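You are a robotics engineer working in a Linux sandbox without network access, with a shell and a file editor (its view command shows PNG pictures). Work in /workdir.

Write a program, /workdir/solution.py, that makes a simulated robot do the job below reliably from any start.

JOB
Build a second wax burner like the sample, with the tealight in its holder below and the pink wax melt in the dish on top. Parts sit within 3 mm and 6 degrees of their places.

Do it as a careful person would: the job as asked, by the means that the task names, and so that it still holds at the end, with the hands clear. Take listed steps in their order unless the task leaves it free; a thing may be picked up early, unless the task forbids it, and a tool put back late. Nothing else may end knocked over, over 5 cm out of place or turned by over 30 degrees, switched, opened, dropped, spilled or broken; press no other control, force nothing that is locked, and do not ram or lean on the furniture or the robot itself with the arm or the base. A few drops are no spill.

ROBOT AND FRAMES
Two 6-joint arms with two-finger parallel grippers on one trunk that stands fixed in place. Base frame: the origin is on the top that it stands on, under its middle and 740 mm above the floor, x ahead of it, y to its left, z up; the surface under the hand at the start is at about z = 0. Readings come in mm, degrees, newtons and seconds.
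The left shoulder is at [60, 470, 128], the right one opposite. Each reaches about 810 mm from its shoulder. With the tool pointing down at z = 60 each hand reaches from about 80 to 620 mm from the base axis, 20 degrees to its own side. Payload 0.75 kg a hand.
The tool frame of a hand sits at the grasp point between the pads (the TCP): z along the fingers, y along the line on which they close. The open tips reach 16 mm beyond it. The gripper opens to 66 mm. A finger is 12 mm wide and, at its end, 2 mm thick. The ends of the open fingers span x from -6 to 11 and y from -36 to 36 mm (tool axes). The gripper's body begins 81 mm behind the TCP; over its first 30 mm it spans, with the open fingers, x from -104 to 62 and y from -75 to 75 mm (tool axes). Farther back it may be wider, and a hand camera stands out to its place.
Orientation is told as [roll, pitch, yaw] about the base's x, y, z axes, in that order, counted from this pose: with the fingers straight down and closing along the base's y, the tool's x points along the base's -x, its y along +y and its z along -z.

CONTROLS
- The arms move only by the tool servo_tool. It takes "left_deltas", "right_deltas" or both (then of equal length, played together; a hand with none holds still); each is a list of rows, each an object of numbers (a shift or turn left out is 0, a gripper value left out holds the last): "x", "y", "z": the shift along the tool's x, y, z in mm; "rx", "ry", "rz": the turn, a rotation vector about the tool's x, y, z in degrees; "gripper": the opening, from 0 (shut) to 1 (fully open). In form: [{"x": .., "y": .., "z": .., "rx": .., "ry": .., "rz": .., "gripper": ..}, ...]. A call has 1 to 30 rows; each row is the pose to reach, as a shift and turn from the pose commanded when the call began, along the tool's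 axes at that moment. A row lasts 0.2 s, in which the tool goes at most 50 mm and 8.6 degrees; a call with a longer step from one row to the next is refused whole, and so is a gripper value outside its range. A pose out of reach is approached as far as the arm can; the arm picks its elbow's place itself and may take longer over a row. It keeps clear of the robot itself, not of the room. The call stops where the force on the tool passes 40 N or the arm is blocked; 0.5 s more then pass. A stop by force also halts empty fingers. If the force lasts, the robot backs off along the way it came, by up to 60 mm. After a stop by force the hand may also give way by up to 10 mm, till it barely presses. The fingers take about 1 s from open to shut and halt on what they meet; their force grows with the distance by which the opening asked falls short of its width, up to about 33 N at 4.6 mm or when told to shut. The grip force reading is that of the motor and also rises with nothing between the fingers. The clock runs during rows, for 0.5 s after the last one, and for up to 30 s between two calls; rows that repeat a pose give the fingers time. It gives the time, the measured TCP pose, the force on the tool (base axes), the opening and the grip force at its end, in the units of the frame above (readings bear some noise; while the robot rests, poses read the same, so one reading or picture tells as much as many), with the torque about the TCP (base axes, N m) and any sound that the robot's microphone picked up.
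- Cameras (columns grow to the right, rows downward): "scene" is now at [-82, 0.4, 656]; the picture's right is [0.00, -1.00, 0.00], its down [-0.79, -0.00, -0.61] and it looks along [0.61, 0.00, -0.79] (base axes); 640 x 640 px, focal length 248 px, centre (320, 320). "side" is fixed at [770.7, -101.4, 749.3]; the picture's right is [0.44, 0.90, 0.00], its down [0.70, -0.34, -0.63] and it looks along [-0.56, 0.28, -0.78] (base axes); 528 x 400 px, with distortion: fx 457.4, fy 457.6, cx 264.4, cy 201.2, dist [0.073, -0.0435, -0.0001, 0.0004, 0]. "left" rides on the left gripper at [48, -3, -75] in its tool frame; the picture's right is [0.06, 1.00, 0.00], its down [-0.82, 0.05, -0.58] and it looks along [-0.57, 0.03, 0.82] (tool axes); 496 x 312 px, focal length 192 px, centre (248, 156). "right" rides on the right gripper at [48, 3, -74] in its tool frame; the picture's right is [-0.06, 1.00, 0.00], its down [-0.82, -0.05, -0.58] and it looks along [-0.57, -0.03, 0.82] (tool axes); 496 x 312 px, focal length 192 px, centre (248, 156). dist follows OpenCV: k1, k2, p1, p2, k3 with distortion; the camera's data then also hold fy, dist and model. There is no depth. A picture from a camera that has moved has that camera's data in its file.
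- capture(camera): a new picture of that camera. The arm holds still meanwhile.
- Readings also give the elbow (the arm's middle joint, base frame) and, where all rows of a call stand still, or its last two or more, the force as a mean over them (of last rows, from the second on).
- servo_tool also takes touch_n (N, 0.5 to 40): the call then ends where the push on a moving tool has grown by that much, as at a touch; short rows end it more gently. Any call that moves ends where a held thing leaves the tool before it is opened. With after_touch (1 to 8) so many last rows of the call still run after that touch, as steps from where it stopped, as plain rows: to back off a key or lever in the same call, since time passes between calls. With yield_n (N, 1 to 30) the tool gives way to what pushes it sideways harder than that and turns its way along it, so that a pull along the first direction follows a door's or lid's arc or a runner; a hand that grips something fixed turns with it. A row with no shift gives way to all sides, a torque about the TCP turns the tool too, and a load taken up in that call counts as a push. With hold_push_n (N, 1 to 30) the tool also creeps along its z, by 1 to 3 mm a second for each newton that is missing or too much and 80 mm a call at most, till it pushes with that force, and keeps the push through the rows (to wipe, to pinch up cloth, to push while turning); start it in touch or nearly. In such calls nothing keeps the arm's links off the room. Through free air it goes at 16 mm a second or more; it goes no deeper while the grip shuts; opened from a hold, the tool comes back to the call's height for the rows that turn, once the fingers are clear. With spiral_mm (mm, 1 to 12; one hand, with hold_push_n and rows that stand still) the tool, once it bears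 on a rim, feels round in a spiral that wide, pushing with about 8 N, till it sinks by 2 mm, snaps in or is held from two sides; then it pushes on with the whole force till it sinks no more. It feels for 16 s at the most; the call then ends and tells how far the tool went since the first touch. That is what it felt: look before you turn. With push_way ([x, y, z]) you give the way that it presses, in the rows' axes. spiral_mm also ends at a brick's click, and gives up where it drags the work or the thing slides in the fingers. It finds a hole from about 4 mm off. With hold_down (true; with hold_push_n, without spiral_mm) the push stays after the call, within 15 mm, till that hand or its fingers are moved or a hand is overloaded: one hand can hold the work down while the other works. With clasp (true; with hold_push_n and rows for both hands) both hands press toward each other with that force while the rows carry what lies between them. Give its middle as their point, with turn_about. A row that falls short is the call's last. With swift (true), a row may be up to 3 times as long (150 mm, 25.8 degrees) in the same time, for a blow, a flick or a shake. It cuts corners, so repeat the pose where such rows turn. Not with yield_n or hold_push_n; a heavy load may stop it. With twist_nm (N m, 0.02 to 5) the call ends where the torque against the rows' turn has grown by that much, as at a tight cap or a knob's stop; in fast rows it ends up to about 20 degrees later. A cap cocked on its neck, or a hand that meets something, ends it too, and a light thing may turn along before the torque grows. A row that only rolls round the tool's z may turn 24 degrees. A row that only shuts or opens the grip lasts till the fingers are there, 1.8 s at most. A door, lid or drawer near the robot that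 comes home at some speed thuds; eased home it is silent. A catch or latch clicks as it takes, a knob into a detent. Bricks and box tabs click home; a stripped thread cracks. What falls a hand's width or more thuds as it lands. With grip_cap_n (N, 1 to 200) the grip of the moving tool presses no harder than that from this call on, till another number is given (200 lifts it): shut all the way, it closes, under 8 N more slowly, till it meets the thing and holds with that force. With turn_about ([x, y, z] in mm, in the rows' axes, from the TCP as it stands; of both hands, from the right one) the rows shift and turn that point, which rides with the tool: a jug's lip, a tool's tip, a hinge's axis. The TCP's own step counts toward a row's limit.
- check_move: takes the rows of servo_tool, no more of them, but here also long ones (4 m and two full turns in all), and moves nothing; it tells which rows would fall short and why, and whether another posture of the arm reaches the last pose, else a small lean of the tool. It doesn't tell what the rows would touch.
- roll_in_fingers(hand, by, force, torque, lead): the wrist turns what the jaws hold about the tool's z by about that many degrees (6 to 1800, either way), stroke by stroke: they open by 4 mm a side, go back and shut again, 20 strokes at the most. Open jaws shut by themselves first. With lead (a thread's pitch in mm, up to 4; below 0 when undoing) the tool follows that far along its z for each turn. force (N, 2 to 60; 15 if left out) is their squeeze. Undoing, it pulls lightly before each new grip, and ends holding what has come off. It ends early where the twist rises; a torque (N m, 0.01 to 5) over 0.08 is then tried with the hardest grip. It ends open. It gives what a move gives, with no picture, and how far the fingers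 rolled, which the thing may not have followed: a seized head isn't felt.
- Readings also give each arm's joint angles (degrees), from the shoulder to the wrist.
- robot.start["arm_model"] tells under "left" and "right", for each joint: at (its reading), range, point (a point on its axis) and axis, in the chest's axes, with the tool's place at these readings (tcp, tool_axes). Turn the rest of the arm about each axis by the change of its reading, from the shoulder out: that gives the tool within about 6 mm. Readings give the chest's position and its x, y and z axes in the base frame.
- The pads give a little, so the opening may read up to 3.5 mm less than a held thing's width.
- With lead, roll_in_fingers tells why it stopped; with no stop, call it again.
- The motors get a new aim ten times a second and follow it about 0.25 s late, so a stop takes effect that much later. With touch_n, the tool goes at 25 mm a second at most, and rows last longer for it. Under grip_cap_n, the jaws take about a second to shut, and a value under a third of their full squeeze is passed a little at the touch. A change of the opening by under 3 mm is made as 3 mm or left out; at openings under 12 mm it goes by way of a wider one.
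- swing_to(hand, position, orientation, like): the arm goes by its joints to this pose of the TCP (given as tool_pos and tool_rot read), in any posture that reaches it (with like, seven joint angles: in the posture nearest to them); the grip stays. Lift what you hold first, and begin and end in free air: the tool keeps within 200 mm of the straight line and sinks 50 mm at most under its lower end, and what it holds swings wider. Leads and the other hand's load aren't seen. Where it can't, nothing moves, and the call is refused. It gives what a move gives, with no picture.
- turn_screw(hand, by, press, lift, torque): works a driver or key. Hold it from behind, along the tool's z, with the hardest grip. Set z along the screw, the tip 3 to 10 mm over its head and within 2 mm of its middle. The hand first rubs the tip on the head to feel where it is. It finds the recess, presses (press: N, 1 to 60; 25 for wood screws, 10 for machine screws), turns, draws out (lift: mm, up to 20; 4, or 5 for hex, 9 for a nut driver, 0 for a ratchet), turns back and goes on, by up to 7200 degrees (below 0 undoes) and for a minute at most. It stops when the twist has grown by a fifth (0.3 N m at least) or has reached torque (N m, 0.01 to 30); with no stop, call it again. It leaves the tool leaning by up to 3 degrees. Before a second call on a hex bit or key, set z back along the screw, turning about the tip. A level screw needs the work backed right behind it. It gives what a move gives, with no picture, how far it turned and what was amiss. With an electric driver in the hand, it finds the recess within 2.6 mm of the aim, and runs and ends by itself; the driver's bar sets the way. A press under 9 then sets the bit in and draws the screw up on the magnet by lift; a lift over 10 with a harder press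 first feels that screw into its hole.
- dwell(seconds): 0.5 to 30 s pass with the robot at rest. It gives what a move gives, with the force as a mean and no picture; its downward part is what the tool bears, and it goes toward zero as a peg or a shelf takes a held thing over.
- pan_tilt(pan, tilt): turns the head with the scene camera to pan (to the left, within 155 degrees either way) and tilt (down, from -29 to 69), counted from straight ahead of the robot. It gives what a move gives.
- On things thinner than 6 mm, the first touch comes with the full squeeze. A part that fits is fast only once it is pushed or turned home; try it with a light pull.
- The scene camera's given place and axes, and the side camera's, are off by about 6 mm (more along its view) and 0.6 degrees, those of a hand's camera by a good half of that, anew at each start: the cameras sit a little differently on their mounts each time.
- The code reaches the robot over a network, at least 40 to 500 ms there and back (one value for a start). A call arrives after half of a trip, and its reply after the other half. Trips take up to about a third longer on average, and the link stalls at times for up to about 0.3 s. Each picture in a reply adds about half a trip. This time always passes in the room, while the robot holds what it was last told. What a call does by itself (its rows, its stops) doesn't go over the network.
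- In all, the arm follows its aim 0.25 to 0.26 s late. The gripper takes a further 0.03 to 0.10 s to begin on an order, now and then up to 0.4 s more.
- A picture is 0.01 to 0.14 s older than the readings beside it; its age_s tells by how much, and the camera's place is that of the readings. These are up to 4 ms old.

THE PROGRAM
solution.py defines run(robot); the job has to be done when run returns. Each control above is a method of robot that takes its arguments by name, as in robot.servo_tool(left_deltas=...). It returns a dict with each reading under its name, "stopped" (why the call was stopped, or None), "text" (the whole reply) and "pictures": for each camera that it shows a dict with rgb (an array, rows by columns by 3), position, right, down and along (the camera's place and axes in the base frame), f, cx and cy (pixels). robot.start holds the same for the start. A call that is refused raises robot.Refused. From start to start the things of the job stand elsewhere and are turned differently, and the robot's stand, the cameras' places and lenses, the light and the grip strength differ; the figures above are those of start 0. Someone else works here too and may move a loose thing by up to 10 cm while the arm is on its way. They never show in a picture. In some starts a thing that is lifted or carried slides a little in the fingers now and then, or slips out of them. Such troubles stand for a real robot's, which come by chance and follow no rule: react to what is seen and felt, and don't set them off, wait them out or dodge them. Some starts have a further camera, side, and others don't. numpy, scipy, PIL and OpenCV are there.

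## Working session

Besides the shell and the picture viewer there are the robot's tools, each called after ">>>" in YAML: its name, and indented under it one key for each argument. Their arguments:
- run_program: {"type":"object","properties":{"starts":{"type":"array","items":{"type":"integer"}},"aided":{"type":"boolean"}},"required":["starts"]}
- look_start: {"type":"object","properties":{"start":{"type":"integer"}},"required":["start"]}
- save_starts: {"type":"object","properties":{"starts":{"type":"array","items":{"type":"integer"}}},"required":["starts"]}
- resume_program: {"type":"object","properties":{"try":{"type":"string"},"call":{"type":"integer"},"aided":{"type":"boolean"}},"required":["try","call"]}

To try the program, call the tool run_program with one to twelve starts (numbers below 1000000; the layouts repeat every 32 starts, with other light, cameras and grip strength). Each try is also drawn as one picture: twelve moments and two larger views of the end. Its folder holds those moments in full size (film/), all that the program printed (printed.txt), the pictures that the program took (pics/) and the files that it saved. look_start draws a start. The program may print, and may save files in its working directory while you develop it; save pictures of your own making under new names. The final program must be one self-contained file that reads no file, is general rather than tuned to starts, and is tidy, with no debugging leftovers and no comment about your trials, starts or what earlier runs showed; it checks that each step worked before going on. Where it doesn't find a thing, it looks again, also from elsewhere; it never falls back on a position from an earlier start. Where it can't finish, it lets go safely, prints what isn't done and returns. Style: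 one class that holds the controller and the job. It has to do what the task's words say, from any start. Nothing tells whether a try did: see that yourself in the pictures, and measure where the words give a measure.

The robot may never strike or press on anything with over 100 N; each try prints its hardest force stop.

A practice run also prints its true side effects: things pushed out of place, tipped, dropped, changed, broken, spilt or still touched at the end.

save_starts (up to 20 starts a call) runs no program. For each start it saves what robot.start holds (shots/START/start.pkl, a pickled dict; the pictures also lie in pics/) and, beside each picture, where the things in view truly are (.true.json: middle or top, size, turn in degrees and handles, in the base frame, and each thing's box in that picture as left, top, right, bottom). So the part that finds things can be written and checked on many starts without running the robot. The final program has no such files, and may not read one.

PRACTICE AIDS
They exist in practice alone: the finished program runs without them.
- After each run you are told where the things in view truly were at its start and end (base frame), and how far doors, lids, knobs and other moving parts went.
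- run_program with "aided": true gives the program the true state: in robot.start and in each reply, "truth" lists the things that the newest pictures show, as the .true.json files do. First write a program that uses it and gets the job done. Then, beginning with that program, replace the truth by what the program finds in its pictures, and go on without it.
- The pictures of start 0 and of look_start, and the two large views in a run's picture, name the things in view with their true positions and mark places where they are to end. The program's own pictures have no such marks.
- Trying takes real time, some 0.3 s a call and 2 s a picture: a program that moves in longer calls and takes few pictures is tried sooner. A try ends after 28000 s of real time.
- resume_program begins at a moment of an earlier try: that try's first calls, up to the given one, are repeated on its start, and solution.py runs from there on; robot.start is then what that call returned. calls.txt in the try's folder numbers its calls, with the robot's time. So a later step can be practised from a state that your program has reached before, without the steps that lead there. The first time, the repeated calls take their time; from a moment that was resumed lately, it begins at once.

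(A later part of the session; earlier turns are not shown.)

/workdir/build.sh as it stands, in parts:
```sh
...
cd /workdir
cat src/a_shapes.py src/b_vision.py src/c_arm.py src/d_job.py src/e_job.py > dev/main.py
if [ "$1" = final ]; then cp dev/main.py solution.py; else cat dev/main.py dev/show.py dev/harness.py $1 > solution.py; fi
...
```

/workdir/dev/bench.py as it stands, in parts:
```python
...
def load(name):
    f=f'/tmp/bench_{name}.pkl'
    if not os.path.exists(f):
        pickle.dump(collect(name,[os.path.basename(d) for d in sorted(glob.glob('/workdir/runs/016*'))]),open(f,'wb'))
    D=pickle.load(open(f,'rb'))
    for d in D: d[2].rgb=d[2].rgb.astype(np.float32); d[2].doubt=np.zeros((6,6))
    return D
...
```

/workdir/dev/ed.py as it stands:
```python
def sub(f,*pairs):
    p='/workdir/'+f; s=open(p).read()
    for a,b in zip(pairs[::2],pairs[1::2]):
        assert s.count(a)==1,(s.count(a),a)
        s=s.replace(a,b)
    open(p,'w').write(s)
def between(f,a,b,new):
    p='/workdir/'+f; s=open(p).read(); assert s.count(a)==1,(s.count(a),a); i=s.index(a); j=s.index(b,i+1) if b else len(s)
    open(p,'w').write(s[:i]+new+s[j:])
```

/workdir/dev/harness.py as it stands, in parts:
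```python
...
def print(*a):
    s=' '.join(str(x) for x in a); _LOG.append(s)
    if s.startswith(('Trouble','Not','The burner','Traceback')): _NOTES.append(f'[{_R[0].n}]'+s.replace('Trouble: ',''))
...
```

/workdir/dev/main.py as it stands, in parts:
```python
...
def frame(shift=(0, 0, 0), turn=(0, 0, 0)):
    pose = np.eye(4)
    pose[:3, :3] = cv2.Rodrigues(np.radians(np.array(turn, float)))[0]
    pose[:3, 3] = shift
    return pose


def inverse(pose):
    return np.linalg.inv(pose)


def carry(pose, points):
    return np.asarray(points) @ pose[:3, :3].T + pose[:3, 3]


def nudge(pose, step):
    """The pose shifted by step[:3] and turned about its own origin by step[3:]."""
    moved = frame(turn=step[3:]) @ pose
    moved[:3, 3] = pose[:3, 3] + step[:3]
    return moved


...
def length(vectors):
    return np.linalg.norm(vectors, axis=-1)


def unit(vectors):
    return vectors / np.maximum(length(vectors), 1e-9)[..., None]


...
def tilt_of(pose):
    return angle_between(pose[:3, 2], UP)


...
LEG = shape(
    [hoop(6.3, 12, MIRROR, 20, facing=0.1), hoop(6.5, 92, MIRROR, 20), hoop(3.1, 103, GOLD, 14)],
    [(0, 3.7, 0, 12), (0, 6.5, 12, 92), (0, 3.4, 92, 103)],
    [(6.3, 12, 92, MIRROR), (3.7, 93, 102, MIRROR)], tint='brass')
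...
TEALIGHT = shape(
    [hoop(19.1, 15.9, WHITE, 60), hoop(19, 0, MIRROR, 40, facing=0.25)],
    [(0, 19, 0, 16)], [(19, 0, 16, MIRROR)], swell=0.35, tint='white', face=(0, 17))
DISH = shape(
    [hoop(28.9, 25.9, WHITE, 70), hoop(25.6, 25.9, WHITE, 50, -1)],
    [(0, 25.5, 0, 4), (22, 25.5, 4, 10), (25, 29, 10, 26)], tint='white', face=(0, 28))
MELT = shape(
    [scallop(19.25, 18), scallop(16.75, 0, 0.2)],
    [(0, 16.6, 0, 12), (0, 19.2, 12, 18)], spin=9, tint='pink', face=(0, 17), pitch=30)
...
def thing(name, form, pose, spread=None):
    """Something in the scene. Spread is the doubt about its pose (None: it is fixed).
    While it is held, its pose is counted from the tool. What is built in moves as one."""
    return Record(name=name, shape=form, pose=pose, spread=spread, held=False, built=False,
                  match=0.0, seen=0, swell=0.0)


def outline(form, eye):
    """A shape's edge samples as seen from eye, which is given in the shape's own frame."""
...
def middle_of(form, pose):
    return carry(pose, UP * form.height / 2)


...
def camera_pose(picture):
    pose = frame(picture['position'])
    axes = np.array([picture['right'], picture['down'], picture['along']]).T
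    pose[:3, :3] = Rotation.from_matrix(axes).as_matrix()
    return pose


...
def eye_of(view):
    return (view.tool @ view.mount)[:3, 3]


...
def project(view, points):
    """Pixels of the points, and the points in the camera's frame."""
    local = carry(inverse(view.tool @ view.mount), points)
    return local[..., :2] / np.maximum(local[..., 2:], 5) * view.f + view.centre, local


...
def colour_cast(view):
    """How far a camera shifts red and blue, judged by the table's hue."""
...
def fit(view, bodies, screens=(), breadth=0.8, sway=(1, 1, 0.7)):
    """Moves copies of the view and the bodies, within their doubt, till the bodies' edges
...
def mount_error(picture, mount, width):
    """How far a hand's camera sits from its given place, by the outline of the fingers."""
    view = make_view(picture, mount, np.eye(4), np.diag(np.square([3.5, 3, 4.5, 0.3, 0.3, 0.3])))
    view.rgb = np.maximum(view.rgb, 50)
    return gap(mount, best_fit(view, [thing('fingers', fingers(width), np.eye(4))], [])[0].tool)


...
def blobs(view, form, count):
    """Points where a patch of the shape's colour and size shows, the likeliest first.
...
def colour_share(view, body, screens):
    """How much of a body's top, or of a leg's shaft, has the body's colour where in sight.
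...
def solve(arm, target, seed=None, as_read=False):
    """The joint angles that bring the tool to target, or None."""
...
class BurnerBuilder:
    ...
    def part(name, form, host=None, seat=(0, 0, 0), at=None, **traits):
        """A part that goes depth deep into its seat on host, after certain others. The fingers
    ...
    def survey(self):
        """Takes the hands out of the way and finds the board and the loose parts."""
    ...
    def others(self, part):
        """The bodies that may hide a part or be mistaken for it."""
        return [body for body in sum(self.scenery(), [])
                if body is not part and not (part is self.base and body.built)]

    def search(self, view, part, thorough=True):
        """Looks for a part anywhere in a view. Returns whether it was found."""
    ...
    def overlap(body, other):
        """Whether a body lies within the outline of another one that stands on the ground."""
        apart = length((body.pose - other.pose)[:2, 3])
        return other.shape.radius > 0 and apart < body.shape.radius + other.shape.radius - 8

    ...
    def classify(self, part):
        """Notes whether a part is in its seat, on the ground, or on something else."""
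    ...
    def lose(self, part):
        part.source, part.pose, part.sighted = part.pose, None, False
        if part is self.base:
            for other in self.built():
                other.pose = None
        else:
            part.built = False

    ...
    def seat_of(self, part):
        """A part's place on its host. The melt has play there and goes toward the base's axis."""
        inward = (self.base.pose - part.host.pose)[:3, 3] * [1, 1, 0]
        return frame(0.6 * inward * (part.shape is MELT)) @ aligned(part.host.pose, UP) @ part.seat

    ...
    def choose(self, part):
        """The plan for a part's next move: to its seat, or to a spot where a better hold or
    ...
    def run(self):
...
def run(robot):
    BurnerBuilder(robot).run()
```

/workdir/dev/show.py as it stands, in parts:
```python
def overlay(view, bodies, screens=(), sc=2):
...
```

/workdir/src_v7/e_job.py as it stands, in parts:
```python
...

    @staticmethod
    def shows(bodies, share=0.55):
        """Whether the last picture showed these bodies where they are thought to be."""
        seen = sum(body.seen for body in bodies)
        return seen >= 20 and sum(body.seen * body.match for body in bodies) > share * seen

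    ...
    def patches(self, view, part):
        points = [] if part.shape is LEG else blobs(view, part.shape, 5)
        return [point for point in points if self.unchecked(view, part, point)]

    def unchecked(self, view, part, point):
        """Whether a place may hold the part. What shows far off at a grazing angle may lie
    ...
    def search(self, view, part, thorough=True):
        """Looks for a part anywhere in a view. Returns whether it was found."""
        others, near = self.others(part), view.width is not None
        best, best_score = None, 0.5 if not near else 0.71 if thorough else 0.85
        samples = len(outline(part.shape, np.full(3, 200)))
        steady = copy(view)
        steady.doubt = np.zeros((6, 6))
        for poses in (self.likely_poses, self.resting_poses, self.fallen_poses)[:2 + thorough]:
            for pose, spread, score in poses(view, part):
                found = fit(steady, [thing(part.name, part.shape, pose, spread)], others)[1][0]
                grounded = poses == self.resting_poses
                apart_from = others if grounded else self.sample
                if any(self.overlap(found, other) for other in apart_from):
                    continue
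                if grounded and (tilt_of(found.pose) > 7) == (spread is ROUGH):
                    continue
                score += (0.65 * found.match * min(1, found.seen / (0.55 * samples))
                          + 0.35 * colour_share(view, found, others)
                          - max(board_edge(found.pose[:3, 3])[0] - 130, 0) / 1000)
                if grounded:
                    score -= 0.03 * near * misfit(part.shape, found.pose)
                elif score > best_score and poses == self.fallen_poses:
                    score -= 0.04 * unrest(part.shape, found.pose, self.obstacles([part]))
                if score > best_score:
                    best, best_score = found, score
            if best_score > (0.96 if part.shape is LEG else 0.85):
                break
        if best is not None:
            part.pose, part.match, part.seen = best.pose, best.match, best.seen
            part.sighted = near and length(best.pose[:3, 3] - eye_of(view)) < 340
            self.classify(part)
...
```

```bash
cd /workdir/dev && cat > rp.py <<'E'
from main import *
import main as M, pickle, json, glob, sys
np.set_printoptions(precision=1,suppress=True,linewidth=200)
class Fake:
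    Refused=KeyError
    def __init__(s,st): s.start=st
class B(BurnerBuilder):
    def follow(s,*a,**k): pass
    def park(s,a): pass
    def picture(s,c): return s.pic
class Replay:
    def __init__(s,run,n0=7):
        s.run=run; s.st=pickle.load(open(f'/workdir/shots/{run.split("start")[1]}/start.pkl','rb'))
        s.b=b=B(Fake(s.st)); b.pic=s.pic(n0); b.survey(); s.m0={a.name:a.mount.copy() for a in b.arms}
    def pic(s,n):
        f=glob.glob(f'/workdir/runs/{s.run}/pics/{n:03d}_*.png')[0]; j=json.load(open(f[:-4]+'.json')); j['rgb']=cv2.imread(f)[...,::-1]; s.cam=f[:-4].split('_')[-1]; return j
    def arm(s): return [a for a in s.b.arms if a.name==s.cam][0]
    def cal(s,a,b,c):
        pa,pb=s.pic(a),s.pic(b); arm=s.arm(); m0=s.m0[arm.name]
        arm.mount=nudge(m0,np.median([mount_error(pa,m0,40),mount_error(pb,m0,66)],0)); arm.calibrated=True
        arm.cast=colour_cast(s.look(c))
    def look(s,n,w=66):
        b=s.b; b.pic=s.pic(n); arm=s.arm(); read=b.room@camera_pose(b.pic)@inverse(s.m0[arm.name])
        arm.joints=solve(arm,read,solve(arm,read),as_read=True); arm.width=w
        return b.look(arm)
    def spy(s,v,part,top=3):
        b=s.b; others=b.others(part); steady=copy(v); steady.doubt=np.zeros((6,6)); N=len(outline(part.shape,np.full(3,200)))
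        print('   blobs',[p[:2] for p in blobs(v,part.shape,5)])
        out=[]
        for poses in (b.likely_poses,b.resting_poses,b.fallen_poses):
            for pose,spread,bias in poses(v,part):
                f=fit(steady,[thing('h',part.shape,pose,spread)],others)[1][0]
                c=colour_share(v,f,others); out.append((bias+.65*f.match*min(1,f.seen/(.55*N))+.35*c,poses.__name__[:4],f.pose[:3,3],round(tilt_of(f.pose)),round(f.match,2),int(f.seen),round(float(c),2),any(b.overlap(f,o) for o in others)))
        for o in sorted(out,key=lambda o:-o[0])[:top]: print('   ',round(float(o[0]),2),*o[1:])
E
cat > r222.py <<'E'
from rp import *
r=Replay('033_start222'); b=r.b; H,T=b.parts[:2]; D=b.parts[6]
for p in b.parts: print(p.name,None if p.pose is None else p.pose[:3,3])
print('true tealight now',carry(b.room,(-15,320,0)))
r.cal(11,13,14)
v=r.look(17); b.search(v,b.base); r.look(19); H.pose=b.seat_of(H); H.sighted=True; b.classify(H)
for n,w in ((47,66),(50,58),(54,66),(58,66),(61,58),(65,58)):
    v=r.look(n,w); print(n,'tool',v.tool[:3,3],v.hits,v.samples); r.spy(v,T)
    if n==58: print('dish',b.search(v,D,False),D.pose[:3,3],D.match,D.seen)
    ok=b.search(v,T)
    if not ok: b.lose(T)
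    print('   ->',ok,None if T.pose is None else T.pose[:3,3],T.sighted)
T.pose=frame(carry(b.room,(-15,320,0))*[1,1,0]); T.sighted=True; pl=b.choose(T); print(pl.cost,pl.spot,getattr(pl,'lean',None))
E
python r222.py
```

```text
holder [-58.1 -63.5   9. ]
tealight [-217.5 -135.7    0. ]
leg 1 [112.  65.  14.]
leg 2 [112.  15.  14.]
leg 3 [112. -35.  14.]
ring [-142.   35.   18.]
dish [-259.9  138.4    0. ]
melt [-193.8  -58.2    9. ]
true tealight now [-283.1 -185.1    0. ]Traceback (most recent call last):
  File "/workdir/dev/r222.py", line 6, in <module>
    v=r.look(17); b.search(v,b.base); r.look(19); H.pose=b.seat_of(H); H.sighted=True; b.classify(H)
                  ~~~~~~~~^^^^^^^^^^
  File "/workdir/dev/main.py", line 1266, in search
    self.classify(part)
    ~~~~~~~~~~~~~^^^^^^
  File "/workdir/dev/main.py", line 1287, in classify
    part.pose = rested(form, self.snapped(part, part.source, part.pose))
                             ~~~~~~~~~~~~^^^^^^^^^^^^^^^^^^^^^^^^^^^^^^
  File "/workdir/dev/main.py", line 1540, in snapped
    turn, pitch = gap(goal, aligned(pose, goal[:3, 2]))[3:] @ goal[:3, 2], part.shape.pitch
                            ~~~~~~~^^^^^^^^^^^^^^^^^^^
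  File "/workdir/dev/main.py", line 68, in aligned
    turn = unit(np.cross(pose[:3, 2], axis)) * angle_between(pose[:3, 2], axis)
                         ~~~~^^^^^^^
TypeError: 'NoneType' object is not subscriptable
```

```bash
cd /workdir/dev && sed -i 's/b.search(v,b.base); //' r222.py && python r222.py | tail -n +10
```

```text
47 tool [-220.2 -137.5  135.6] 577 617
   blobs [array([-216., -136.]), array([  16., -194.]), array([240., -40.]), array([216., -42.]), array([  18., -136.])]
    1.0 rest [-216.4 -136.3    0. ] 0 1.0 70 1.0 False
    0.98 fall [-216.4 -136.3    0. ] 0 1.0 70 1.0 False
    0.92 fall [-219.  -136.2    5.7] 5 1.0 70 1.0 False
   -> True [-216.4 -136.3    0. ] True
50 tool [-214.5 -138.2   61.4] 106 173
   blobs [array([-288., -176.]), array([-230.,  -88.]), array([-198.,  -82.]), array([-250.,  -88.]), array([-198., -102.])]
    0.62 fall [-226.8  -77.7   24.8] 74 0.6 67 0.9 False
    0.6 fall [-210.   -78.9   42.9] 94 0.74 46 0.89 True
    0.58 fall [-289.3 -180.1    0.3] 0 0.89 37 0.7 False
   -> False None False
54 tool [-216.4 -139.3  204.3] 938 994
   blobs [array([-248.,  148.]), array([-260.,  126.]), array([   2., -186.]), array([498., 124.]), array([498., 162.])]
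    0.96 rest [-259.8  123.     6.9] 14 0.96 67 1.0 True
    0.85 rest [-258.7  117.2    9.3] 21 0.78 74 1.0 True
    0.84 fall [-259.9  103.9   25.8] 13 0.88 85 1.0 True
   -> True [-259.9  103.9   25.8] False
58 tool [-259.5  109.6  162.7] 324 328
   blobs [array([-262.,  128.]), array([-262.,  152.]), array([-246.,  140.]), array([-278.,  140.]), array([-244.,  160.])]
    0.86 fall [-257.9  141.3   38.8] 63 0.9 83 1.0 True
    0.83 rest [-260.6  122.5    9.4] 27 0.76 71 1.0 True
    0.83 fall [-262.2  120.7   37.2] 29 0.87 83 1.0 True
dish False [-259.9  138.4    0. ] 1.0 120
   -> True [-269.3  122.1   29.1] True
61 tool [-241.1  151.9   83.8] 141 185
   blobs [array([-252.,  148.]), array([-258.,  126.]), array([-272.,  140.]), array([-238.,  134.]), array([-270.,  160.])]
    0.88 fall [-254.4  136.9   25.2] 19 0.94 70 1.0 True
    0.88 fall [-255.8  136.9   27.3] 21 0.95 60 1.0 True
    0.85 fall [-253.2  137.8   26.2] 17 0.9 60 1.0 True
   -> True [-254.4  136.9   25.2] True
65 tool [-251.1  161.3   85.5] 190 192
   blobs [array([-270.,  140.]), array([-246.,  140.]), array([-258.,  124.]), array([-258.,  156.]), array([-238.,  122.])]
    0.95 like [-258.6  136.6   24.2] 13 0.98 60 1.0 True
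    0.91 fall [-257.   137.3   27. ] 14 1.0 60 1.0 True
    0.91 fall [-260.2  141.8   25.8] 11 1.0 60 1.0 True
   -> True [-258.6  136.6   24.2] True
0.690498447780753 None 0
```

```bash
cd /workdir && sed -n 95,322p src/a_shapes.py
```

```text
TEAL, WOOD, GOLD = (-1, 0.5, 0.5), (1, -0.2, -0.2), (1, 0.7, -0.7)
WHITE, BRIGHT, DARK = (0.2, 0.5, 1), (1, 1, 1), (-1, -1, -1)


def edge_rows(points, along, outward, cue, facing=-1):
    """Edge samples: point, direction, way off the surface, cue, least turn to the eye."""
    rows = np.zeros((len(points), 13))
    rows[:, :3], rows[:, 3:6], rows[:, 6:9] = points, along, outward
    rows[:, 9:12], rows[:, 12] = unit(np.array(cue, float)), facing
    return rows


def hoop(radius, height, cue, count, outward=1, facing=-1, centre=(0, 0)):
    radial = spokes(count)
    points = radial * radius + [*centre, height]
    return edge_rows(points, np.cross(UP, radial), radial * outward, cue, facing)


def scallop(radius, height, facing=-1):
    """A rim with twelve lobes."""
    radial, phase = spokes(72), spokes(6)[np.arange(72) % 6]
    along = unit(np.cross(UP, radial) + 0.37 * phase[:, 1:2] * radial)
    points = radial * radius * (1 - 0.031 * phase[:, :1]) + UP * height
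    return edge_rows(points, along, np.cross(along, UP), MIRROR, facing)


def stroke(start, end, outward, cue, count):
    start, end = np.array(start, float), np.array(end, float)
    points = start + np.outer((np.arange(count) + 0.5) / count, end - start)
    return edge_rows(points, unit(end - start), outward, cue)


def rectangle(centre, half, cue, spacing):
    rows = []
    for side, (across, along) in product((-1, 1), (np.eye(3)[:2], np.eye(3)[1::-1])):
        middle, reach = centre + side * across * (across[:2] @ half), along * (along[:2] @ half)
        rows.append(stroke(middle - reach, middle + reach, side * across, cue,
                           int(2 * length(reach) / spacing)))
    return np.vstack(rows)


def shape(edges=(), tubes=(), flanks=(), swell=0.2, spin=0, tint=None, face=None, pitch=None):
    """Tubes (inner and outer radius, bottom, top) give the solid; flanks are cylinders
    (radius, bottom, top, cue) whose outline shows. Swell is by how much its edges may
    seem to lie outside or inside, spin by how much it may be turned otherwise than thought.
    Tint is its colour between the two radii of face. Pitch is the turn after which it looks
    the same again (None: any)."""
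    return Record(edges=np.vstack([np.zeros((0, 13)), *edges]), tubes=tubes, flanks=flanks,
                  radius=max((tube[1] for tube in tubes), default=0),
                  height=max((tube[3] for tube in tubes), default=0),
                  swell=swell, spin=spin, tint=tint, face=face, pitch=pitch)


def unlike_turns(form):
    """A few turns about its axis that cover all the ways in which a shape may look."""
    return [UP * form.pitch * step / 4 for step in range(4)] if form.pitch else [UP * 0]


def holes(radius, height):
    return [hoop(radius, height, BRIGHT, 14, -1, centre=hole) for hole in HOLES]


# The kit's design: the board, where it is laid out for each part, and the holes for the legs.
BOARD_HALF, BOARD_TOP = np.array([300.0, 105]), 9.0
BASE_AT, RING_AT, SAMPLE_AT = (0, 38, 9), (-142, 35, 18), (228, 40, 9)
LEGS_AT = [(112, y, 14) for y in (-35, 15, 65)]
HOLES = [(42 * np.cos(a), 42 * np.sin(a)) for a in np.radians([90, 210, 330])]

# What is fixed on the board, as middle of the top and half sizes: the rack, the ring's
# three rails and the label.
FITTINGS = [((112, 15, 26.2), (13, 68)), ((-178.5, 5, 18), (3, 23)), ((-105.5, 5, 18), (3, 23)),
            ((-142, 73.3, 18), (16, 3)), ((-233, -92, 9), (56, 8))]

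RIM = rectangle(UP * BOARD_TOP, BOARD_HALF, TEAL, 5)
BOARD = shape([RIM, *(rectangle(*fitting, WOOD, 4) for fitting in FITTINGS)], swell=0)
BASE = shape(
    [hoop(55.8, 18, WOOD, 100), hoop(25.7, 18, BRIGHT, 40, -1), *holes(4.85, 17.7)],
    [(0, 56, 0, 13), (24.6, 56, 13, 18)], swell=0.1, tint='wood', face=(8, 52), pitch=120)
RING = shape(
    [hoop(54.9, 9.6, MIRROR, 100), hoop(26.8, 8.7, MIRROR, 50, -1), *holes(5.7, 10)],
    [(26.3, 55, 0, 10)], tint='wood', face=(30, 52), pitch=120)
LEG = shape(
    [hoop(6.3, 12, MIRROR, 20, facing=0.1), hoop(6.5, 92, MIRROR, 20), hoop(3.1, 103, GOLD, 14)],
    [(0, 3.7, 0, 12), (0, 6.5, 12, 92), (0, 3.4, 92, 103)],
    [(6.3, 12, 92, MIRROR), (3.7, 93, 102, MIRROR)], tint='brass')
HOLDER = shape(
    [hoop(24, 16.9, MIRROR, 60), hoop(20.85, 17.7, MIRROR, 50, -1),
     hoop(24, 0.6, MIRROR, 60, facing=0.08)],
    [(0, 24, 0, 4), (20.3, 24, 4, 17.8)], tint='gold', face=(0, 23))
TEALIGHT = shape(
    [hoop(19.1, 15.9, WHITE, 60), hoop(19, 0, MIRROR, 40, facing=0.25)],
    [(0, 19, 0, 16)], [(19, 0, 16, MIRROR)], swell=0.35, tint='white', face=(0, 17))
DISH = shape(
    [hoop(28.9, 25.9, WHITE, 70), hoop(25.6, 25.9, WHITE, 50, -1)],
    [(0, 25.5, 0, 4), (22, 25.5, 4, 10), (25, 29, 10, 26)], tint='white', face=(0, 28))
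MELT = shape(
    [scallop(19.25, 18), scallop(16.75, 0, 0.2)],
    [(0, 16.6, 0, 12), (0, 19.2, 12, 18)], spin=9, tint='pink', face=(0, 17), pitch=30)

# One finger's outline in the tool frame, y counted outward from its pad: the far and
# near corners of the tip, two points up the outer side, and one up the inner side.
FINGER = np.array([(-1.1, 0, 16.1), (8.7, 0.36, 17), (14.7, 14.7, -14), (15.5, 24, -24),
                   (-32.6, 8.7, -70)])


def finger_outline(width, side):
    return (FINGER + [0, width / 2, 0]) * [1, side, 1]


def fingers(width):
    rows = []
    for side in (-1, 1):
        far, near, outer, _, inner = finger_outline(width, side)
        rows += [stroke(far, near, (0, -side, 1), DARK, 7)[1:-1],
                 stroke(near, outer, (1, 0, 1), DARK, 24)[2:],
                 stroke(far, inner, (0, -side, 0), DARK, 36)[2:25]]
    return shape(rows, swell=0)


def thing(name, form, pose, spread=None):
    """Something in the scene. Spread is the doubt about its pose (None: it is fixed).
    While it is held, its pose is counted from the tool. What is built in moves as one."""
    return Record(name=name, shape=form, pose=pose, spread=spread, held=False, built=False,
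                  match=0.0, seen=0, swell=0.0)


def outline(form, eye):
    """A shape's edge samples as seen from eye, which is given in the shape's own frame."""
    rows = [form.edges]
    distance = max(length(eye[:2]), 1e-6)
    bearing = np.arctan2(eye[1], eye[0])
    for (radius, bottom, top, cue), side in product(form.flanks, (-1, 1)):
        if distance > 2 * radius:
            angle = bearing + side * np.arccos(radius / distance)
            outward = np.array([np.cos(angle), np.sin(angle), 0])
            rows.append(stroke(outward * radius + UP * bottom, outward * radius + UP * top,
                               outward, cue, int((top - bottom) / 3)))
    return np.vstack(rows)


def hidden(form, pose, points, eye, margin):
    """Which of the points the shape, grown by margin, hides from eye."""
    start, eye = carry(inverse(pose), points), carry(inverse(pose), eye)
    way = unit(eye - start)
    far = length(eye - start)
    climb = np.where(np.abs(way[:, 2]) < 1e-6, 1e-6, way[:, 2])
    nearest = -(start[:, :2] * way[:, :2]).sum(1) / np.maximum((way[:, :2] ** 2).sum(1), 1e-9)
    covered = np.zeros(len(points), bool)
    for inner, outer, bottom, top in form.tubes:
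        ends = np.sort((np.array([[bottom], [top]]) - start[:, 2]) / climb, 0)
        enter, leave = np.maximum(ends[0], 3.0), np.minimum(ends[1], far)
        spots = np.stack([enter, leave, np.clip(nearest, enter, leave)])
        radii = length(start[:, :2] + spots[..., None] * way[:, :2])
        covered |= (enter < leave) & (radii[2] < outer + margin) & (radii.max(0) > inner - margin)
    return covered


def board_edge(point):
    """How far a point lies outside the board (below 0: inside), and the way outward."""
    beyond = np.abs(point[:2]) - BOARD_HALF
    way = np.maximum(beyond, 0) if beyond.max() > 0 else np.eye(2)[beyond.argmax()]
    return beyond @ unit(way), np.r_[unit(way) * np.sign(point[:2]), 0]


def middle_of(form, pose):
    return carry(pose, UP * form.height / 2)


def rested(form, pose):
    """The pose of a loose part that stands flat, lies on its side, or leans from the board
    down to the table."""
    tilt, ground = tilt_of(pose), ground_under(middle_of(form, pose))
    if tilt < 7:
        return raised(aligned(pose, UP), ground - pose[2, 3])
    if abs(tilt - 90) < 3:
        return raised(aligned(pose, pose[:3, 2] * [1, 1, 0]), ground + form.radius - pose[2, 3])
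    return raised(pose, form.tubes[0][1] * np.sin(np.radians(tilt)) - pose[2, 3])


def misfit(form, pose):
    """By how much a part at rest in this pose would miss the board's edge or cut into it."""
    beyond, foot = board_edge(pose[:3, 3])[0], form.tubes[0][1]
    if tilt_of(pose) > 7:
        return abs(pose[2, 3] + beyond * np.tan(np.radians(tilt_of(pose))) - BOARD_TOP)
    return max(beyond if pose[2, 3] > BOARD_TOP / 2 else foot - beyond, 0)


def clearance(form, pose, cloud):
    """Least distance from a shape to a cloud of points and to the ground."""
    points = carry(inverse(pose), cloud)
    radial, height, least = length(points[:, :2]), points[:, 2], 99
    for inner, outer, bottom, top in form.tubes:
        sides = [radial - outer, (inner or -99) - radial, bottom - height, height - top]
        rims = carry(pose, np.vstack([spokes(18) * outer + UP * end for end in (bottom, top)]))
        least = min(least, np.max(sides, 0).min(initial=99), height_over_ground(rims))
    return least


def unrest(form, pose, cloud):
    """By how much a part in this pose cuts into things, hovers, or is free to topple."""
    middle, hinge = frame(middle_of(form, pose)), unit(np.cross(UP, pose[:3, 2]))
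    rocked = [middle @ frame(turn=hinge * side) @ inverse(middle) @ pose for side in (-6, 6)]
    return (max(-clearance(form, pose, cloud) - 2, 0)
            + max(*(clearance(form, pose, cloud) - 1 for pose in rocked), 0))


def come_to_rest(form, turn, eye, point, cloud):
    """The pose, turned so, with its middle as far along the ray through point as it can be
    while it sinks from above without cutting into anything."""
    way = (point - eye) / (eye[2] - point[2])
    cloud = cloud[length(np.cross(cloud - eye, unit(way))) < form.radius + form.height / 2 + 10]
    sunk = max(eye[2] - 190, 45)
    while True:
        pose = frame(eye + way * sunk) @ turn @ frame(-UP * form.height / 2)
        room = clearance(form, pose, cloud)
        if room < 0.4:
            return pose
        sunk += room / length(way)


def ground_under(points, margin=0):
    return BOARD_TOP * (np.abs(points[..., :2]) < BOARD_HALF + margin).all(-1)


def height_over_ground(points, margin=0):
    return (points[:, 2] - ground_under(points, margin)).min()
```

```bash
cd /workdir && python - <<'E'
import sys; sys.path.insert(0,'dev')
from ed import sub
sub('src/e_job.py',
'''                apart_from = others if grounded else self.sample
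''','''                apart_from = others if grounded else self.no_support(part, poses)
''',
'''    @staticmethod
    def overlap(body, other):
''','''    def no_support(self, part, poses):
        """The bodies that a part is not to be looked for on. Only what has been lifted can have
        fallen onto something, and what looks like a tealight on the dish is the dish itself."""
        if poses == self.fallen_poses and part.grasp is None and part.shape is not LEG:
            return self.others(part)
        return self.sample + [body for body in self.others(part)
                              if part.shape is TEALIGHT and body.shape is DISH and not body.built]

    @staticmethod
    def overlap(body, other):
''')
E
./build.sh final; cd dev; python r222.py | grep -E "^[0-9]|->|dish"
cat > r213.py <<'E'
from rp import *
r=Replay('033_start213'); b=r.b; Mt=b.parts[7]
r.cal(11,13,14); 
for p in b.parts[:7]: p.pose=b.seat_of(p); p.sighted=True; b.classify(p)
Mt.grasp=np.eye(4); Mt.pose=None; Mt.sighted=False; Mt.source=b.seat_of(Mt)
print('true',carry(b.room,(354,180,127-0))[:2],'dish',carry(b.room,(352,182,0))[:2])
from show import overlay
T=[]
for n,w in ((303,66),(306,66),(308,58),(310,58),(315,66)):
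    r.look(n,w); v=r.look(n,w); print(n,'tool',v.tool[:3,3],v.hits,v.samples,'dish',b.parts[6].pose[:3,3],Mt.match); r.spy(v,Mt,4)
    ok=b.search(v,Mt); print('   ->',ok,middle_of(MELT,Mt.pose),Mt.pose[:3,2]*10,round(tilt_of(Mt.pose)),Mt.sighted)
    pl=b.choose(Mt); print('   plan',pl.cost,getattr(pl,'lean',None),pl.spot is not None)
    im=overlay(v,[Mt],[]); c=project(v,middle_of(MELT,Mt.pose)[None])[0] if False else None
    T.append(im[0:360,330:690])
cv2.imwrite('/workdir/pics/z.png',np.vstack([np.hstack(T[:3]),np.hstack(T[3:]+[T[0]*0])]))
E
head -30 show.py
```

```text
1784 solution.py
dish [-259.9  138.4    0. ]
47 tool [-220.2 -137.5  135.6] 577 617
   -> True [-216.4 -136.3    0. ] True
50 tool [-214.5 -138.2   61.4] 106 173
   -> False None False
54 tool [-216.4 -139.3  204.3] 938 994
   -> True [-260.5   89.3   38.5] True
58 tool [-259.6  109.5  162.6] 370 414
dish True [-259.4  138.3    0. ] 1.0 116
   -> False None False
61 tool [-241.3  152.    83.3] 231 231
   -> False None False
65 tool [-251.5  161.3   85. ] 250 251
   -> False None False
0.6787758578560641 None 0
def overlay(view, bodies, screens=(), sc=2):
    im=cv2.resize(np.clip(view.rgb,0,255).astype(np.uint8)[...,::-1],None,fx=sc,fy=sc,interpolation=cv2.INTER_CUBIC)
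    rows,owners=visible_edges(view,bodies,screens)
    if len(rows):
        px,n,_=edge_motion(view,bodies,rows,owners); off,st=edge_candidates(view,px,n,rows[:,9:12],3)
        met=(st*(np.abs(off)<1.1)).max(1)>0.1
        for u,m in zip(px,met):
            x,y=np.round((u+0.5)*sc-0.5).astype(int); im[max(y-(sc>2),0):y+1,max(x-(sc>2),0):x+1]=(0,255,0) if m else (0,0,255)
            if sc<=2: im[y,min(x+1,im.shape[1]-1)]=(0,255,0) if m else (0,0,255)
    return im
```

```bash
cd /workdir && python - <<'E'
import sys; sys.path.insert(0,'dev')
from ed import sub,between
between('src/e_job.py','    def no_support(self','    @staticmethod\n    def overlap','')
sub('src/e_job.py',
'''                grounded = poses == self.resting_poses
                apart_from = others if grounded else self.no_support(part, poses)
''','''                grounded, fallen = poses == self.resting_poses, poses == self.fallen_poses
                apart_from = others if grounded or fallen and untouched else self.sample
''',
'''                elif score > best_score and poses == self.fallen_poses:
''','''                elif score > best_score and fallen:
''',
'''        """Looks for a part anywhere in a view. Returns whether it was found."""
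        others, near = self.others(part), view.width is not None
''','''        """Looks for a part anywhere in a view. Returns whether it was found.
        What has not been lifted yet cannot have fallen onto something else."""
        others, near = self.others(part), view.width is not None
        untouched = part.grasp is None and part.shape is not LEG
''',
'''        points = [] if part.shape is LEG else blobs(view, part.shape, 5)
        return [point for point in points if self.unchecked(view, part, point)]
''','''        """Where a part's colour shows. The white of the loose dish is not the tealight's."""
        points, eye = [] if part.shape is LEG else blobs(view, part.shape, 5), eye_of(view)
        for body in self.others(part):
            if part.shape is TEALIGHT and body.name == 'dish' and not body.built:
                way = middle_of(DISH, body.pose) - eye
                points = [point for point in points
                          if length(np.cross(way, unit(point - eye))) > DISH.radius]
        return [point for point in points if self.unchecked(view, part, point)]
''')
E
./build.sh final; cd dev; python r222.py | grep -E "^[0-9]|->|dish"; sed -i 's/^from show import overlay/exec(open("show.py").read())/' r213.py; python r213.py
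```

```text
1784 solution.py
dish [-259.9  138.4    0. ]
47 tool [-220.2 -137.5  135.6] 577 617
   -> True [-216.4 -136.3    0. ] True
50 tool [-214.5 -138.2   61.4] 106 173
   -> False None False
54 tool [-216.4 -139.3  204.3] 938 994
   -> False None False
58 tool [-259.5  109.6  162.7] 333 337
dish True [-259.3  138.4    0. ] 1.0 120
   -> False None False
61 tool [-241.2  152.    83.3] 231 231
   -> False None False
65 tool [-251.5  161.3   85. ] 250 251
   -> False None False
0.6806243992997673 None 0
true [-6.5 40.3] dish [-4.6 42.3]
303 tool [ -0.6  39.2 201. ] 549 551 dish [  0.7  38.5 105. ] 1.0
   blobs [array([-26.,  28.]), array([-32.,   0.]), array([-44.,  16.]), array([-52.,  -2.]), array([-14.,  12.])]
    0.81 fall [-14.8  29.9 125.5] 67 0.83 98 1.0 True
    0.81 fall [-14.3  29.4 126.9] 69 0.83 98 0.99 True
    0.79 fall [ 14.2  39.7 139.1] 35 0.85 97 0.93 True
    0.79 fall [ -7.9  40.7 134. ] 84 0.86 100 0.89 True
   -> True [ -7.3  33.4 129. ] [8.3 3.9 3.9] 67 True
   plan inf None False
306 tool [ -6.8  35.5 242.9] 650 667 dish [  0.7  38.6 105. ] 0.826530612244898
   blobs [array([-24.,  12.]), array([-22.,  32.]), array([-40.,  24.]), array([-14.,  50.]), array([-6., 20.])]
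    0.83 like [-14.8  31.6 125.6] 59 0.82 98 0.95 True
    0.83 fall [-14.3  31.9 132.5] 62 0.9 98 0.93 True
    0.82 fall [ 13.4  40.9 141.8] 43 0.89 99 0.92 True
    0.82 fall [ 10.4  40.6 129.7] 35 0.89 98 0.91 True
   -> True [ -7.4  33.7 130.2] [8.3 2.3 5.1] 59 True
   plan inf None False
308 tool [ 13.5  35.7 195.2] 532 556 dish [  0.4  37.6 105. ] 0.7613636363636364
   blobs [array([-560.,   80.]), array([-56.,  34.]), array([-100.,   10.]), array([-72.,  -2.]), array([-92.,  30.])]
    0.84 like [-11.1  36.3 124.1] 58 0.8 87 0.99 True
    0.82 fall [ 13.   38.1 131.3] 0 0.82 93 0.87 True
    0.82 fall [ 10.4  28.2 138.8] 50 0.89 94 0.9 True
    0.81 fall [ 10.6  28.3 140.1] 57 0.91 95 0.85 True
   -> True [ -3.4  36.4 128.9] [8.5 0.1 5.3] 58 True
   plan inf None False
310 tool [ 14.5  34.8 168.2] 461 471 dish [  0.9  37.5 105. ] 0.8076923076923077
   blobs [array([-560.,   80.]), array([-144.,   28.]), array([-134.,   46.]), array([-102.,    6.]), array([-82.,  50.])]
    0.86 like [  2.9  35.  109.4] 1 0.94 63 0.95 True
    0.79 fall [ 10.1  29.4 129.5] 36 0.88 85 0.84 True
    0.78 like [  3.1  34.3 109.7] 4 0.92 62 0.95 True
    0.77 fall [ 12.7  39.8 129.1] 16 0.87 78 0.84 True
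   -> True [  2.9  35.  118. ] [ 0.  0. 10.] 0 True
   plan inf None False
315 tool [ 35.2  39.4 187.1] 642 676 dish [  0.5  37.7 105. ] 0.75
   blobs [array([-22.,  32.]), array([-20.,  56.]), array([-38.,  44.]), array([-20.,  12.]), array([-4., 24.])]
    0.81 fall [-14.6  43.1 119.9] 57 0.87 94 0.91 True
    0.79 fall [-13.6  36.5 134.9] 59 0.87 97 0.86 True
    0.78 fall [ 12.7  37.4 140.5] 44 0.86 98 0.87 True
    0.77 fall [-13.9  40.1 133.2] 59 0.84 98 0.88 True
   -> True [ -7.7  39.9 124.8] [ 7.7 -3.5  5.4] 57 True
   plan inf None False
```

View /workdir/pics/z.png

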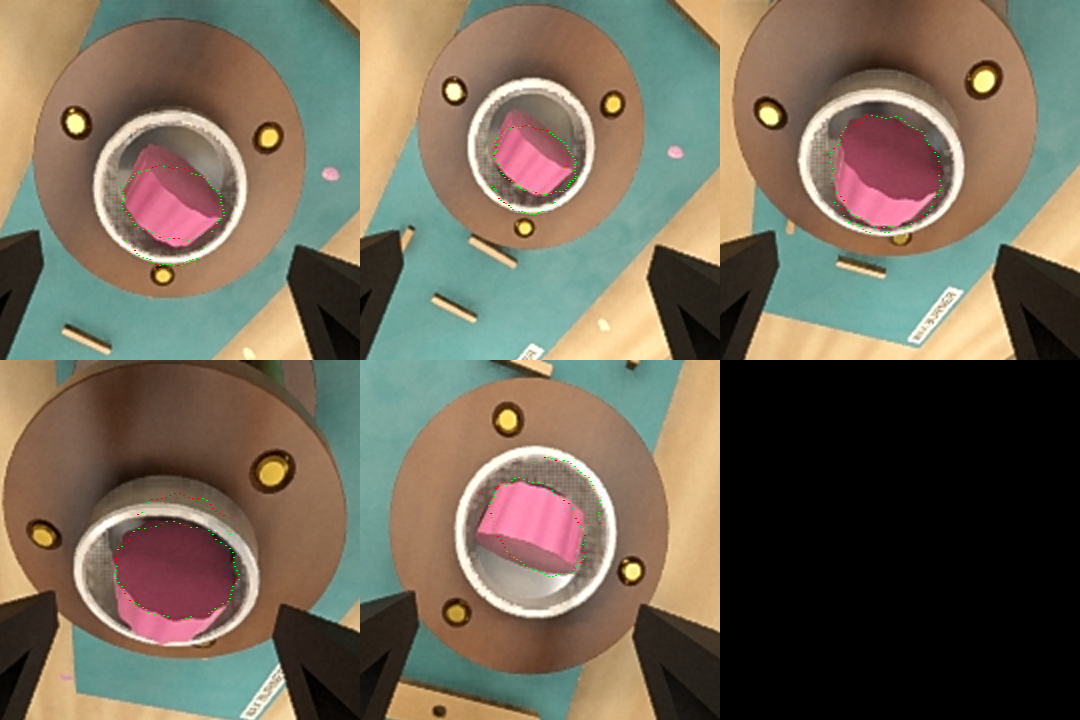

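```bash
cd /workdir && sed -n 1,30p src/a_shapes.py; sed -n 1,75p src/b_vision.py; grep -n "^def " src/b_vision.py
```

```text
"""Builds a wax burner like the sample on the kit board.

The head camera finds the board and the loose parts. The hand cameras fit the edges of
known shapes, which tells where the hand truly is, where each part lies and how it sits
in the fingers. Poses are 4 x 4 matrices in the board's frame (origin on the table under
its middle, x toward the sample, z up). Units are mm, degrees and newtons.
"""
from copy import copy
from itertools import chain as chained, product
from types import SimpleNamespace as Record

import cv2
import numpy as np
from scipy.spatial.transform import Rotation

UP = np.array([0.0, 0, 1])
DOWN = np.diag([-1.0, 1, -1, 1])


# ---------------------------------------------------------------- poses

def frame(shift=(0, 0, 0), turn=(0, 0, 0)):
    pose = np.eye(4)
    pose[:3, :3] = cv2.Rodrigues(np.radians(np.array(turn, float)))[0]
    pose[:3, 3] = shift
    return pose


def inverse(pose):
    return np.linalg.inv(pose)
# ---------------------------------------------------------------- pictures

def camera_pose(picture):
    pose = frame(picture['position'])
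    axes = np.array([picture['right'], picture['down'], picture['along']]).T
    pose[:3, :3] = Rotation.from_matrix(axes).as_matrix()
    return pose


def make_view(picture, tool, mount, doubt, width=None, cast=None):
    """A picture with the pose of what carries the camera and the covariance of that pose.
    For a hand's camera, width is the opening, and the fingers are masked."""
    rgb = np.array(picture['rgb'], np.float32)
    view = Record(rgb=rgb, f=picture['f'], centre=np.array([picture['cx'], picture['cy']]) - 0.5,
                  tool=tool, mount=mount, doubt=doubt, width=width, cast=cast, tints=None,
                  masked=np.ones(rgb.shape[:2], np.uint8))
    view.masked[3:-3, 3:-3] = 0
    for side in (-1, 1) if width is not None else ():
        corners = finger_outline(width, side)
        corners = np.vstack([corners[:4], corners[3:] + [0, 120 * side, 0], corners[4:]])
        polygon = [project(view, carry(tool, corners))[0].round().astype(np.int32)]
        cv2.fillPoly(view.masked, polygon, 2)
        cv2.polylines(view.masked, polygon, True, 2, 5)
    return view


def eye_of(view):
    return (view.tool @ view.mount)[:3, 3]


def pose_in(view, body):
    return view.tool @ body.pose if body.held else body.pose


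def project(view, points):
    """Pixels of the points, and the points in the camera's frame."""
    local = carry(inverse(view.tool @ view.mount), points)
    return local[..., :2] / np.maximum(local[..., 2:], 5) * view.f + view.centre, local


def sample(image, pixels, outside=0, method=cv2.INTER_LINEAR):
    grid = np.clip(pixels, -99, 9999).astype(np.float32).reshape(len(pixels), -1, 2)
    values = cv2.remap(image, grid, None, method, borderValue=outside)
    return values.reshape(pixels.shape[:-1] + image.shape[2:])


def in_sight(view, points):
    """Whether the points lie in the picture and not behind a finger."""
    pixels, local = project(view, points)
    masked = sample(view.masked, pixels, 1, cv2.INTER_NEAREST)
    clear = masked == 0
    if view.width is not None:
        held = carry(inverse(view.tool), points)
        clear |= (masked == 2) & (np.abs(held[..., 1]) < view.width / 2 + 2) & (held[..., 2] < 10)
    return clear & (local[..., 2] > 20)


def hues(view, cast=(0, 0)):
    """How much more red and blue than green each pixel has, and how light it is."""
    smooth = cv2.GaussianBlur(view.rgb, (0, 0), 0.6)
    red, green, blue = np.log(smooth + 10).transpose(2, 0, 1)
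    return red - green - cast[0], blue - green - cast[1], smooth.max(2)


def colour_cast(view):
    """How far a camera shifts red and blue, judged by the table's hue."""
    red, blue, light = hues(view)
    table = (np.abs(red - 0.17) < 0.13) & (np.abs(blue + 0.33) < 0.2) & (light > 130)
    if table.sum() < 2000:
        return 0, 0
    return np.median(red[table]) - 0.17, np.median(blue[table]) + 0.3


def tints(view):
    """For each colour, how well each pixel fits it."""
3:def camera_pose(picture):
10:def make_view(picture, tool, mount, doubt, width=None, cast=None):
27:def eye_of(view):
31:def pose_in(view, body):
35:def project(view, points):
41:def sample(image, pixels, outside=0, method=cv2.INTER_LINEAR):
47:def in_sight(view, points):
58:def hues(view, cast=(0, 0)):
65:def colour_cast(view):
74:def tints(view):
91:def visible_edges(view, bodies, screens):
113:def edge_motion(view, bodies, rows, owners):
137:def edge_candidates(view, pixels, normals, cues, reach):
152:def joint_doubt(view, bodies, sway):
169:def fit(view, bodies, screens=(), breadth=0.8, sway=(1, 1, 0.7)):
213:def best_fit(view, bodies, screens):
233:def mount_error(picture, mount, width):
240:def ground_grid(corner, size, cell, height):
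245:def board_guesses(view):
262:def blobs(view, form, count):
296:def rods(view, known):
330:def colour_share(view, body, screens):
349:def slide_of(view, leg):
358:def bare(view, spot, radius):
```

```bash
cd /workdir && sed -n '/^def tinted/,/^def board_guesses/p;/^def tint/,/^def rods/p' src/b_vision.py | awk '!s[$0]++ || $0==""' | head -120
```

```text
def tints(view):
    """For each colour, how well each pixel fits it."""
    if view.tints is None:
        red, blue, light = hues(view, view.cast or colour_cast(view))
        brass = ramp(blue, -0.52, -0.75) * ramp(red + 0.45 * blue, 0.15, 0.05) * ramp(light, 35, 60)
        view.tints = {
            'table': ramp(np.abs(red - 0.17), 0.16, 0.1) * ramp(np.abs(blue + 0.3), 0.2, 0.12),
            'teal': ramp(red, -0.1, -0.22) * ramp(light, 30, 60),
            'pink': ramp(red, 0.12, 0.25) * ramp(blue, -0.03, 0.08) * ramp(light, 60, 110),
            'gold': ramp(blue, -0.36, -0.55) * ramp(red, 0.5, 0.4) * ramp(light, 70, 110),
            'brass': cv2.morphologyEx(brass, cv2.MORPH_CLOSE, np.ones((7, 7))),
            'wood': ramp(red, 0.2, 0.29) * ramp(blue, 0.05, -0.03) * ramp(blue, -0.6, -0.45),
            'white': (ramp(blue, -0.25, -0.15) * ramp(red, -0.17, -0.08) * ramp(red, 0.24, 0.16)
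                      * ramp(light, 70, 110))}
    return view.tints


def visible_edges(view, bodies, screens):
    """The bodies' edge samples that neither they nor the screens hide, and whose each is."""
    eye = eye_of(view)
    rows, owners = [], []
    for index, body in enumerate(bodies):
        pose = pose_in(view, body)
        own = outline(body.shape, carry(inverse(pose), eye))
        own[:, :9] = (own[:, :9].reshape(-1, 3) @ pose[:3, :3].T).reshape(-1, 9)
        own[:, :3] += pose[:3, 3]
        rows.append(own)
        owners += [index] * len(own)
    rows, owners = np.vstack(rows), np.array(owners)
    keep = in_sight(view, rows[:, :3])
    keep &= (rows[:, 6:9] * unit(eye - rows[:, :3])).sum(1) > rows[:, 12]
    rows, owners = rows[keep], owners[keep]
    for index, body in enumerate([*bodies, *screens]):
        margin = np.where(owners == index, -0.4, 1.2)
        keep = ~hidden(body.shape, pose_in(view, body), rows[:, :3], eye, margin)
        rows, owners = rows[keep], owners[keep]
    return rows, owners


def edge_motion(view, bodies, rows, owners):
    """Pixels and normals of edge samples, and how far each moves along its normal as
    the camera is nudged (first six columns) and the bodies are nudged and swell (seven each)."""
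    points = rows[:, :3]
    pixels, local = project(view, points)
    along = unit(project(view, points + 0.1 * rows[:, 3:6])[0] - pixels)
    normals = along[:, ::-1] * [1, -1]
    outward = ((project(view, points + 0.1 * rows[:, 6:9])[0] - pixels) * normals).sum(1) / 0.1
    normals *= np.sign(outward)[:, None]
    pull = np.c_[normals, -(normals * local[:, :2]).sum(1) / local[:, 2]] * view.f / local[:, 2:]
    pull = pull @ (view.tool @ view.mount)[:3, :3].T
    motion = np.zeros((len(rows), 6 + 7 * len(bodies)))
        own = owners == index
        twist = np.radians(np.cross(points[own] - pose_in(view, body)[:3, 3], pull[own]))
        axes = view.tool[:3, :3] if body.held else np.eye(3)
        motion[own, 7 * index + 6:7 * index + 13] = np.c_[pull[own] @ axes, twist @ axes,
                                                          np.abs(outward[own])]
        if not body.held:
            twist = np.radians(np.cross(points[own] - view.tool[:3, 3], pull[own]))
            motion[own, :6] = -np.c_[pull[own], twist]
    return pixels, normals, motion


def edge_candidates(view, pixels, normals, cues, reach):
    """Offsets and strengths of the steps in colour across each edge sample."""
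    offsets = np.arange(-reach - 1.25, reach + 1.3, 0.5)
    lines = pixels[:, None] + normals[:, None] * offsets[:, None]
    colours = sample(view.rgb, lines, method=cv2.INTER_CUBIC)
    steps = colours[:, :-3] - colours[:, 3:]
    slope = np.where(cues.any(1)[:, None], (steps * cues[:, None]).sum(2), length(steps) - 4)
    before, peak, after = slope[:, :-2], slope[:, 1:-1], slope[:, 2:]
    between = 0.25 * (before - after) / np.minimum(before - 2 * peak + after, -1e-3)
    strength = np.maximum(peak - 4, 0) / (np.abs(peak) + 20) * (peak >= before) * (peak > after)
    masked = sample(view.masked, lines, 1, cv2.INTER_NEAREST)[:, 2:-3]
    strength *= (masked == 0) | (masked == masked[:, masked.shape[1] // 2, None])
    return offsets[2:-3] + 0.25 + np.clip(between, -0.25, 0.25), strength


def joint_doubt(view, bodies, sway):
    """The covariance of all that is fitted. Sway is the doubt about x, y and turn
    that the built-in bodies share."""
    spreads = np.zeros((len(bodies), 7))
    for own, body in zip(spreads, bodies):
        own[5:] = (0, 0.1) if body.held else (body.shape.spin, body.shape.swell)
        own[:6] += 0 if body.spread is None else body.spread
    doubt = np.diag(np.r_[np.zeros(6), spreads.ravel()] ** 2 + 1e-6)
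    doubt[:6, :6] += view.doubt
    shared = np.zeros((len(doubt), 3))
    built = [index for index, body in enumerate(bodies) if body.built]
    for index in built:
        x, y = np.radians((bodies[index].pose - bodies[built[0]].pose)[:2, 3])
        shared[7 * index + np.array([6, 7, 11])] = [[1, 0, -y], [0, 1, x], [0, 0, 1]]
    return doubt + (shared * sway) @ (shared * sway).T


def fit(view, bodies, screens=(), breadth=0.8, sway=(1, 1, 0.7)):
    """Moves copies of the view and the bodies, within their doubt, till the bodies' edges
    lie on the picture's. Each body gets the count of its visible samples (seen) and the
    share of them that met an edge (match). What is held keeps the swell that it had."""
    start, starts = view.tool, [body.pose for body in bodies]
    view, bodies = copy(view), [copy(body) for body in bodies]
    prior = joint_doubt(view, bodies, sway)
    stiffness = np.linalg.inv(prior)
    state, information = np.zeros(len(prior)), stiffness
    swells = np.array([body.swell * body.held for body in bodies])
    for stage in breadth * np.array([1, 0.4, 0.16, 0.06, 0.02]):
        rows, owners = visible_edges(view, bodies, screens)
        met = np.zeros(len(rows), bool)
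        if not len(rows):
            break
        rows[:, :3] += rows[:, 6:9] * (swells + state[12::7])[owners, None]
        pixels, normals, motion = edge_motion(view, bodies, rows, owners)
        blur = np.minimum(stage * np.sqrt(((motion @ prior) * motion).sum(1)), 14)
        offsets, strength = edge_candidates(view, pixels, normals, rows[:, 9:12],
                                            np.ceil(2.5 * blur.max() + 2))
        step = np.zeros(len(state))
        for share in (1, 0.8, 0.63, 0.5):
            variance = (share * blur) ** 2 + 0.7
            apart = offsets - (motion @ step)[:, None]
            votes = strength * np.exp(-apart ** 2 / (2 * variance[:, None]))
            total = votes.sum(1) + 1e-9
```

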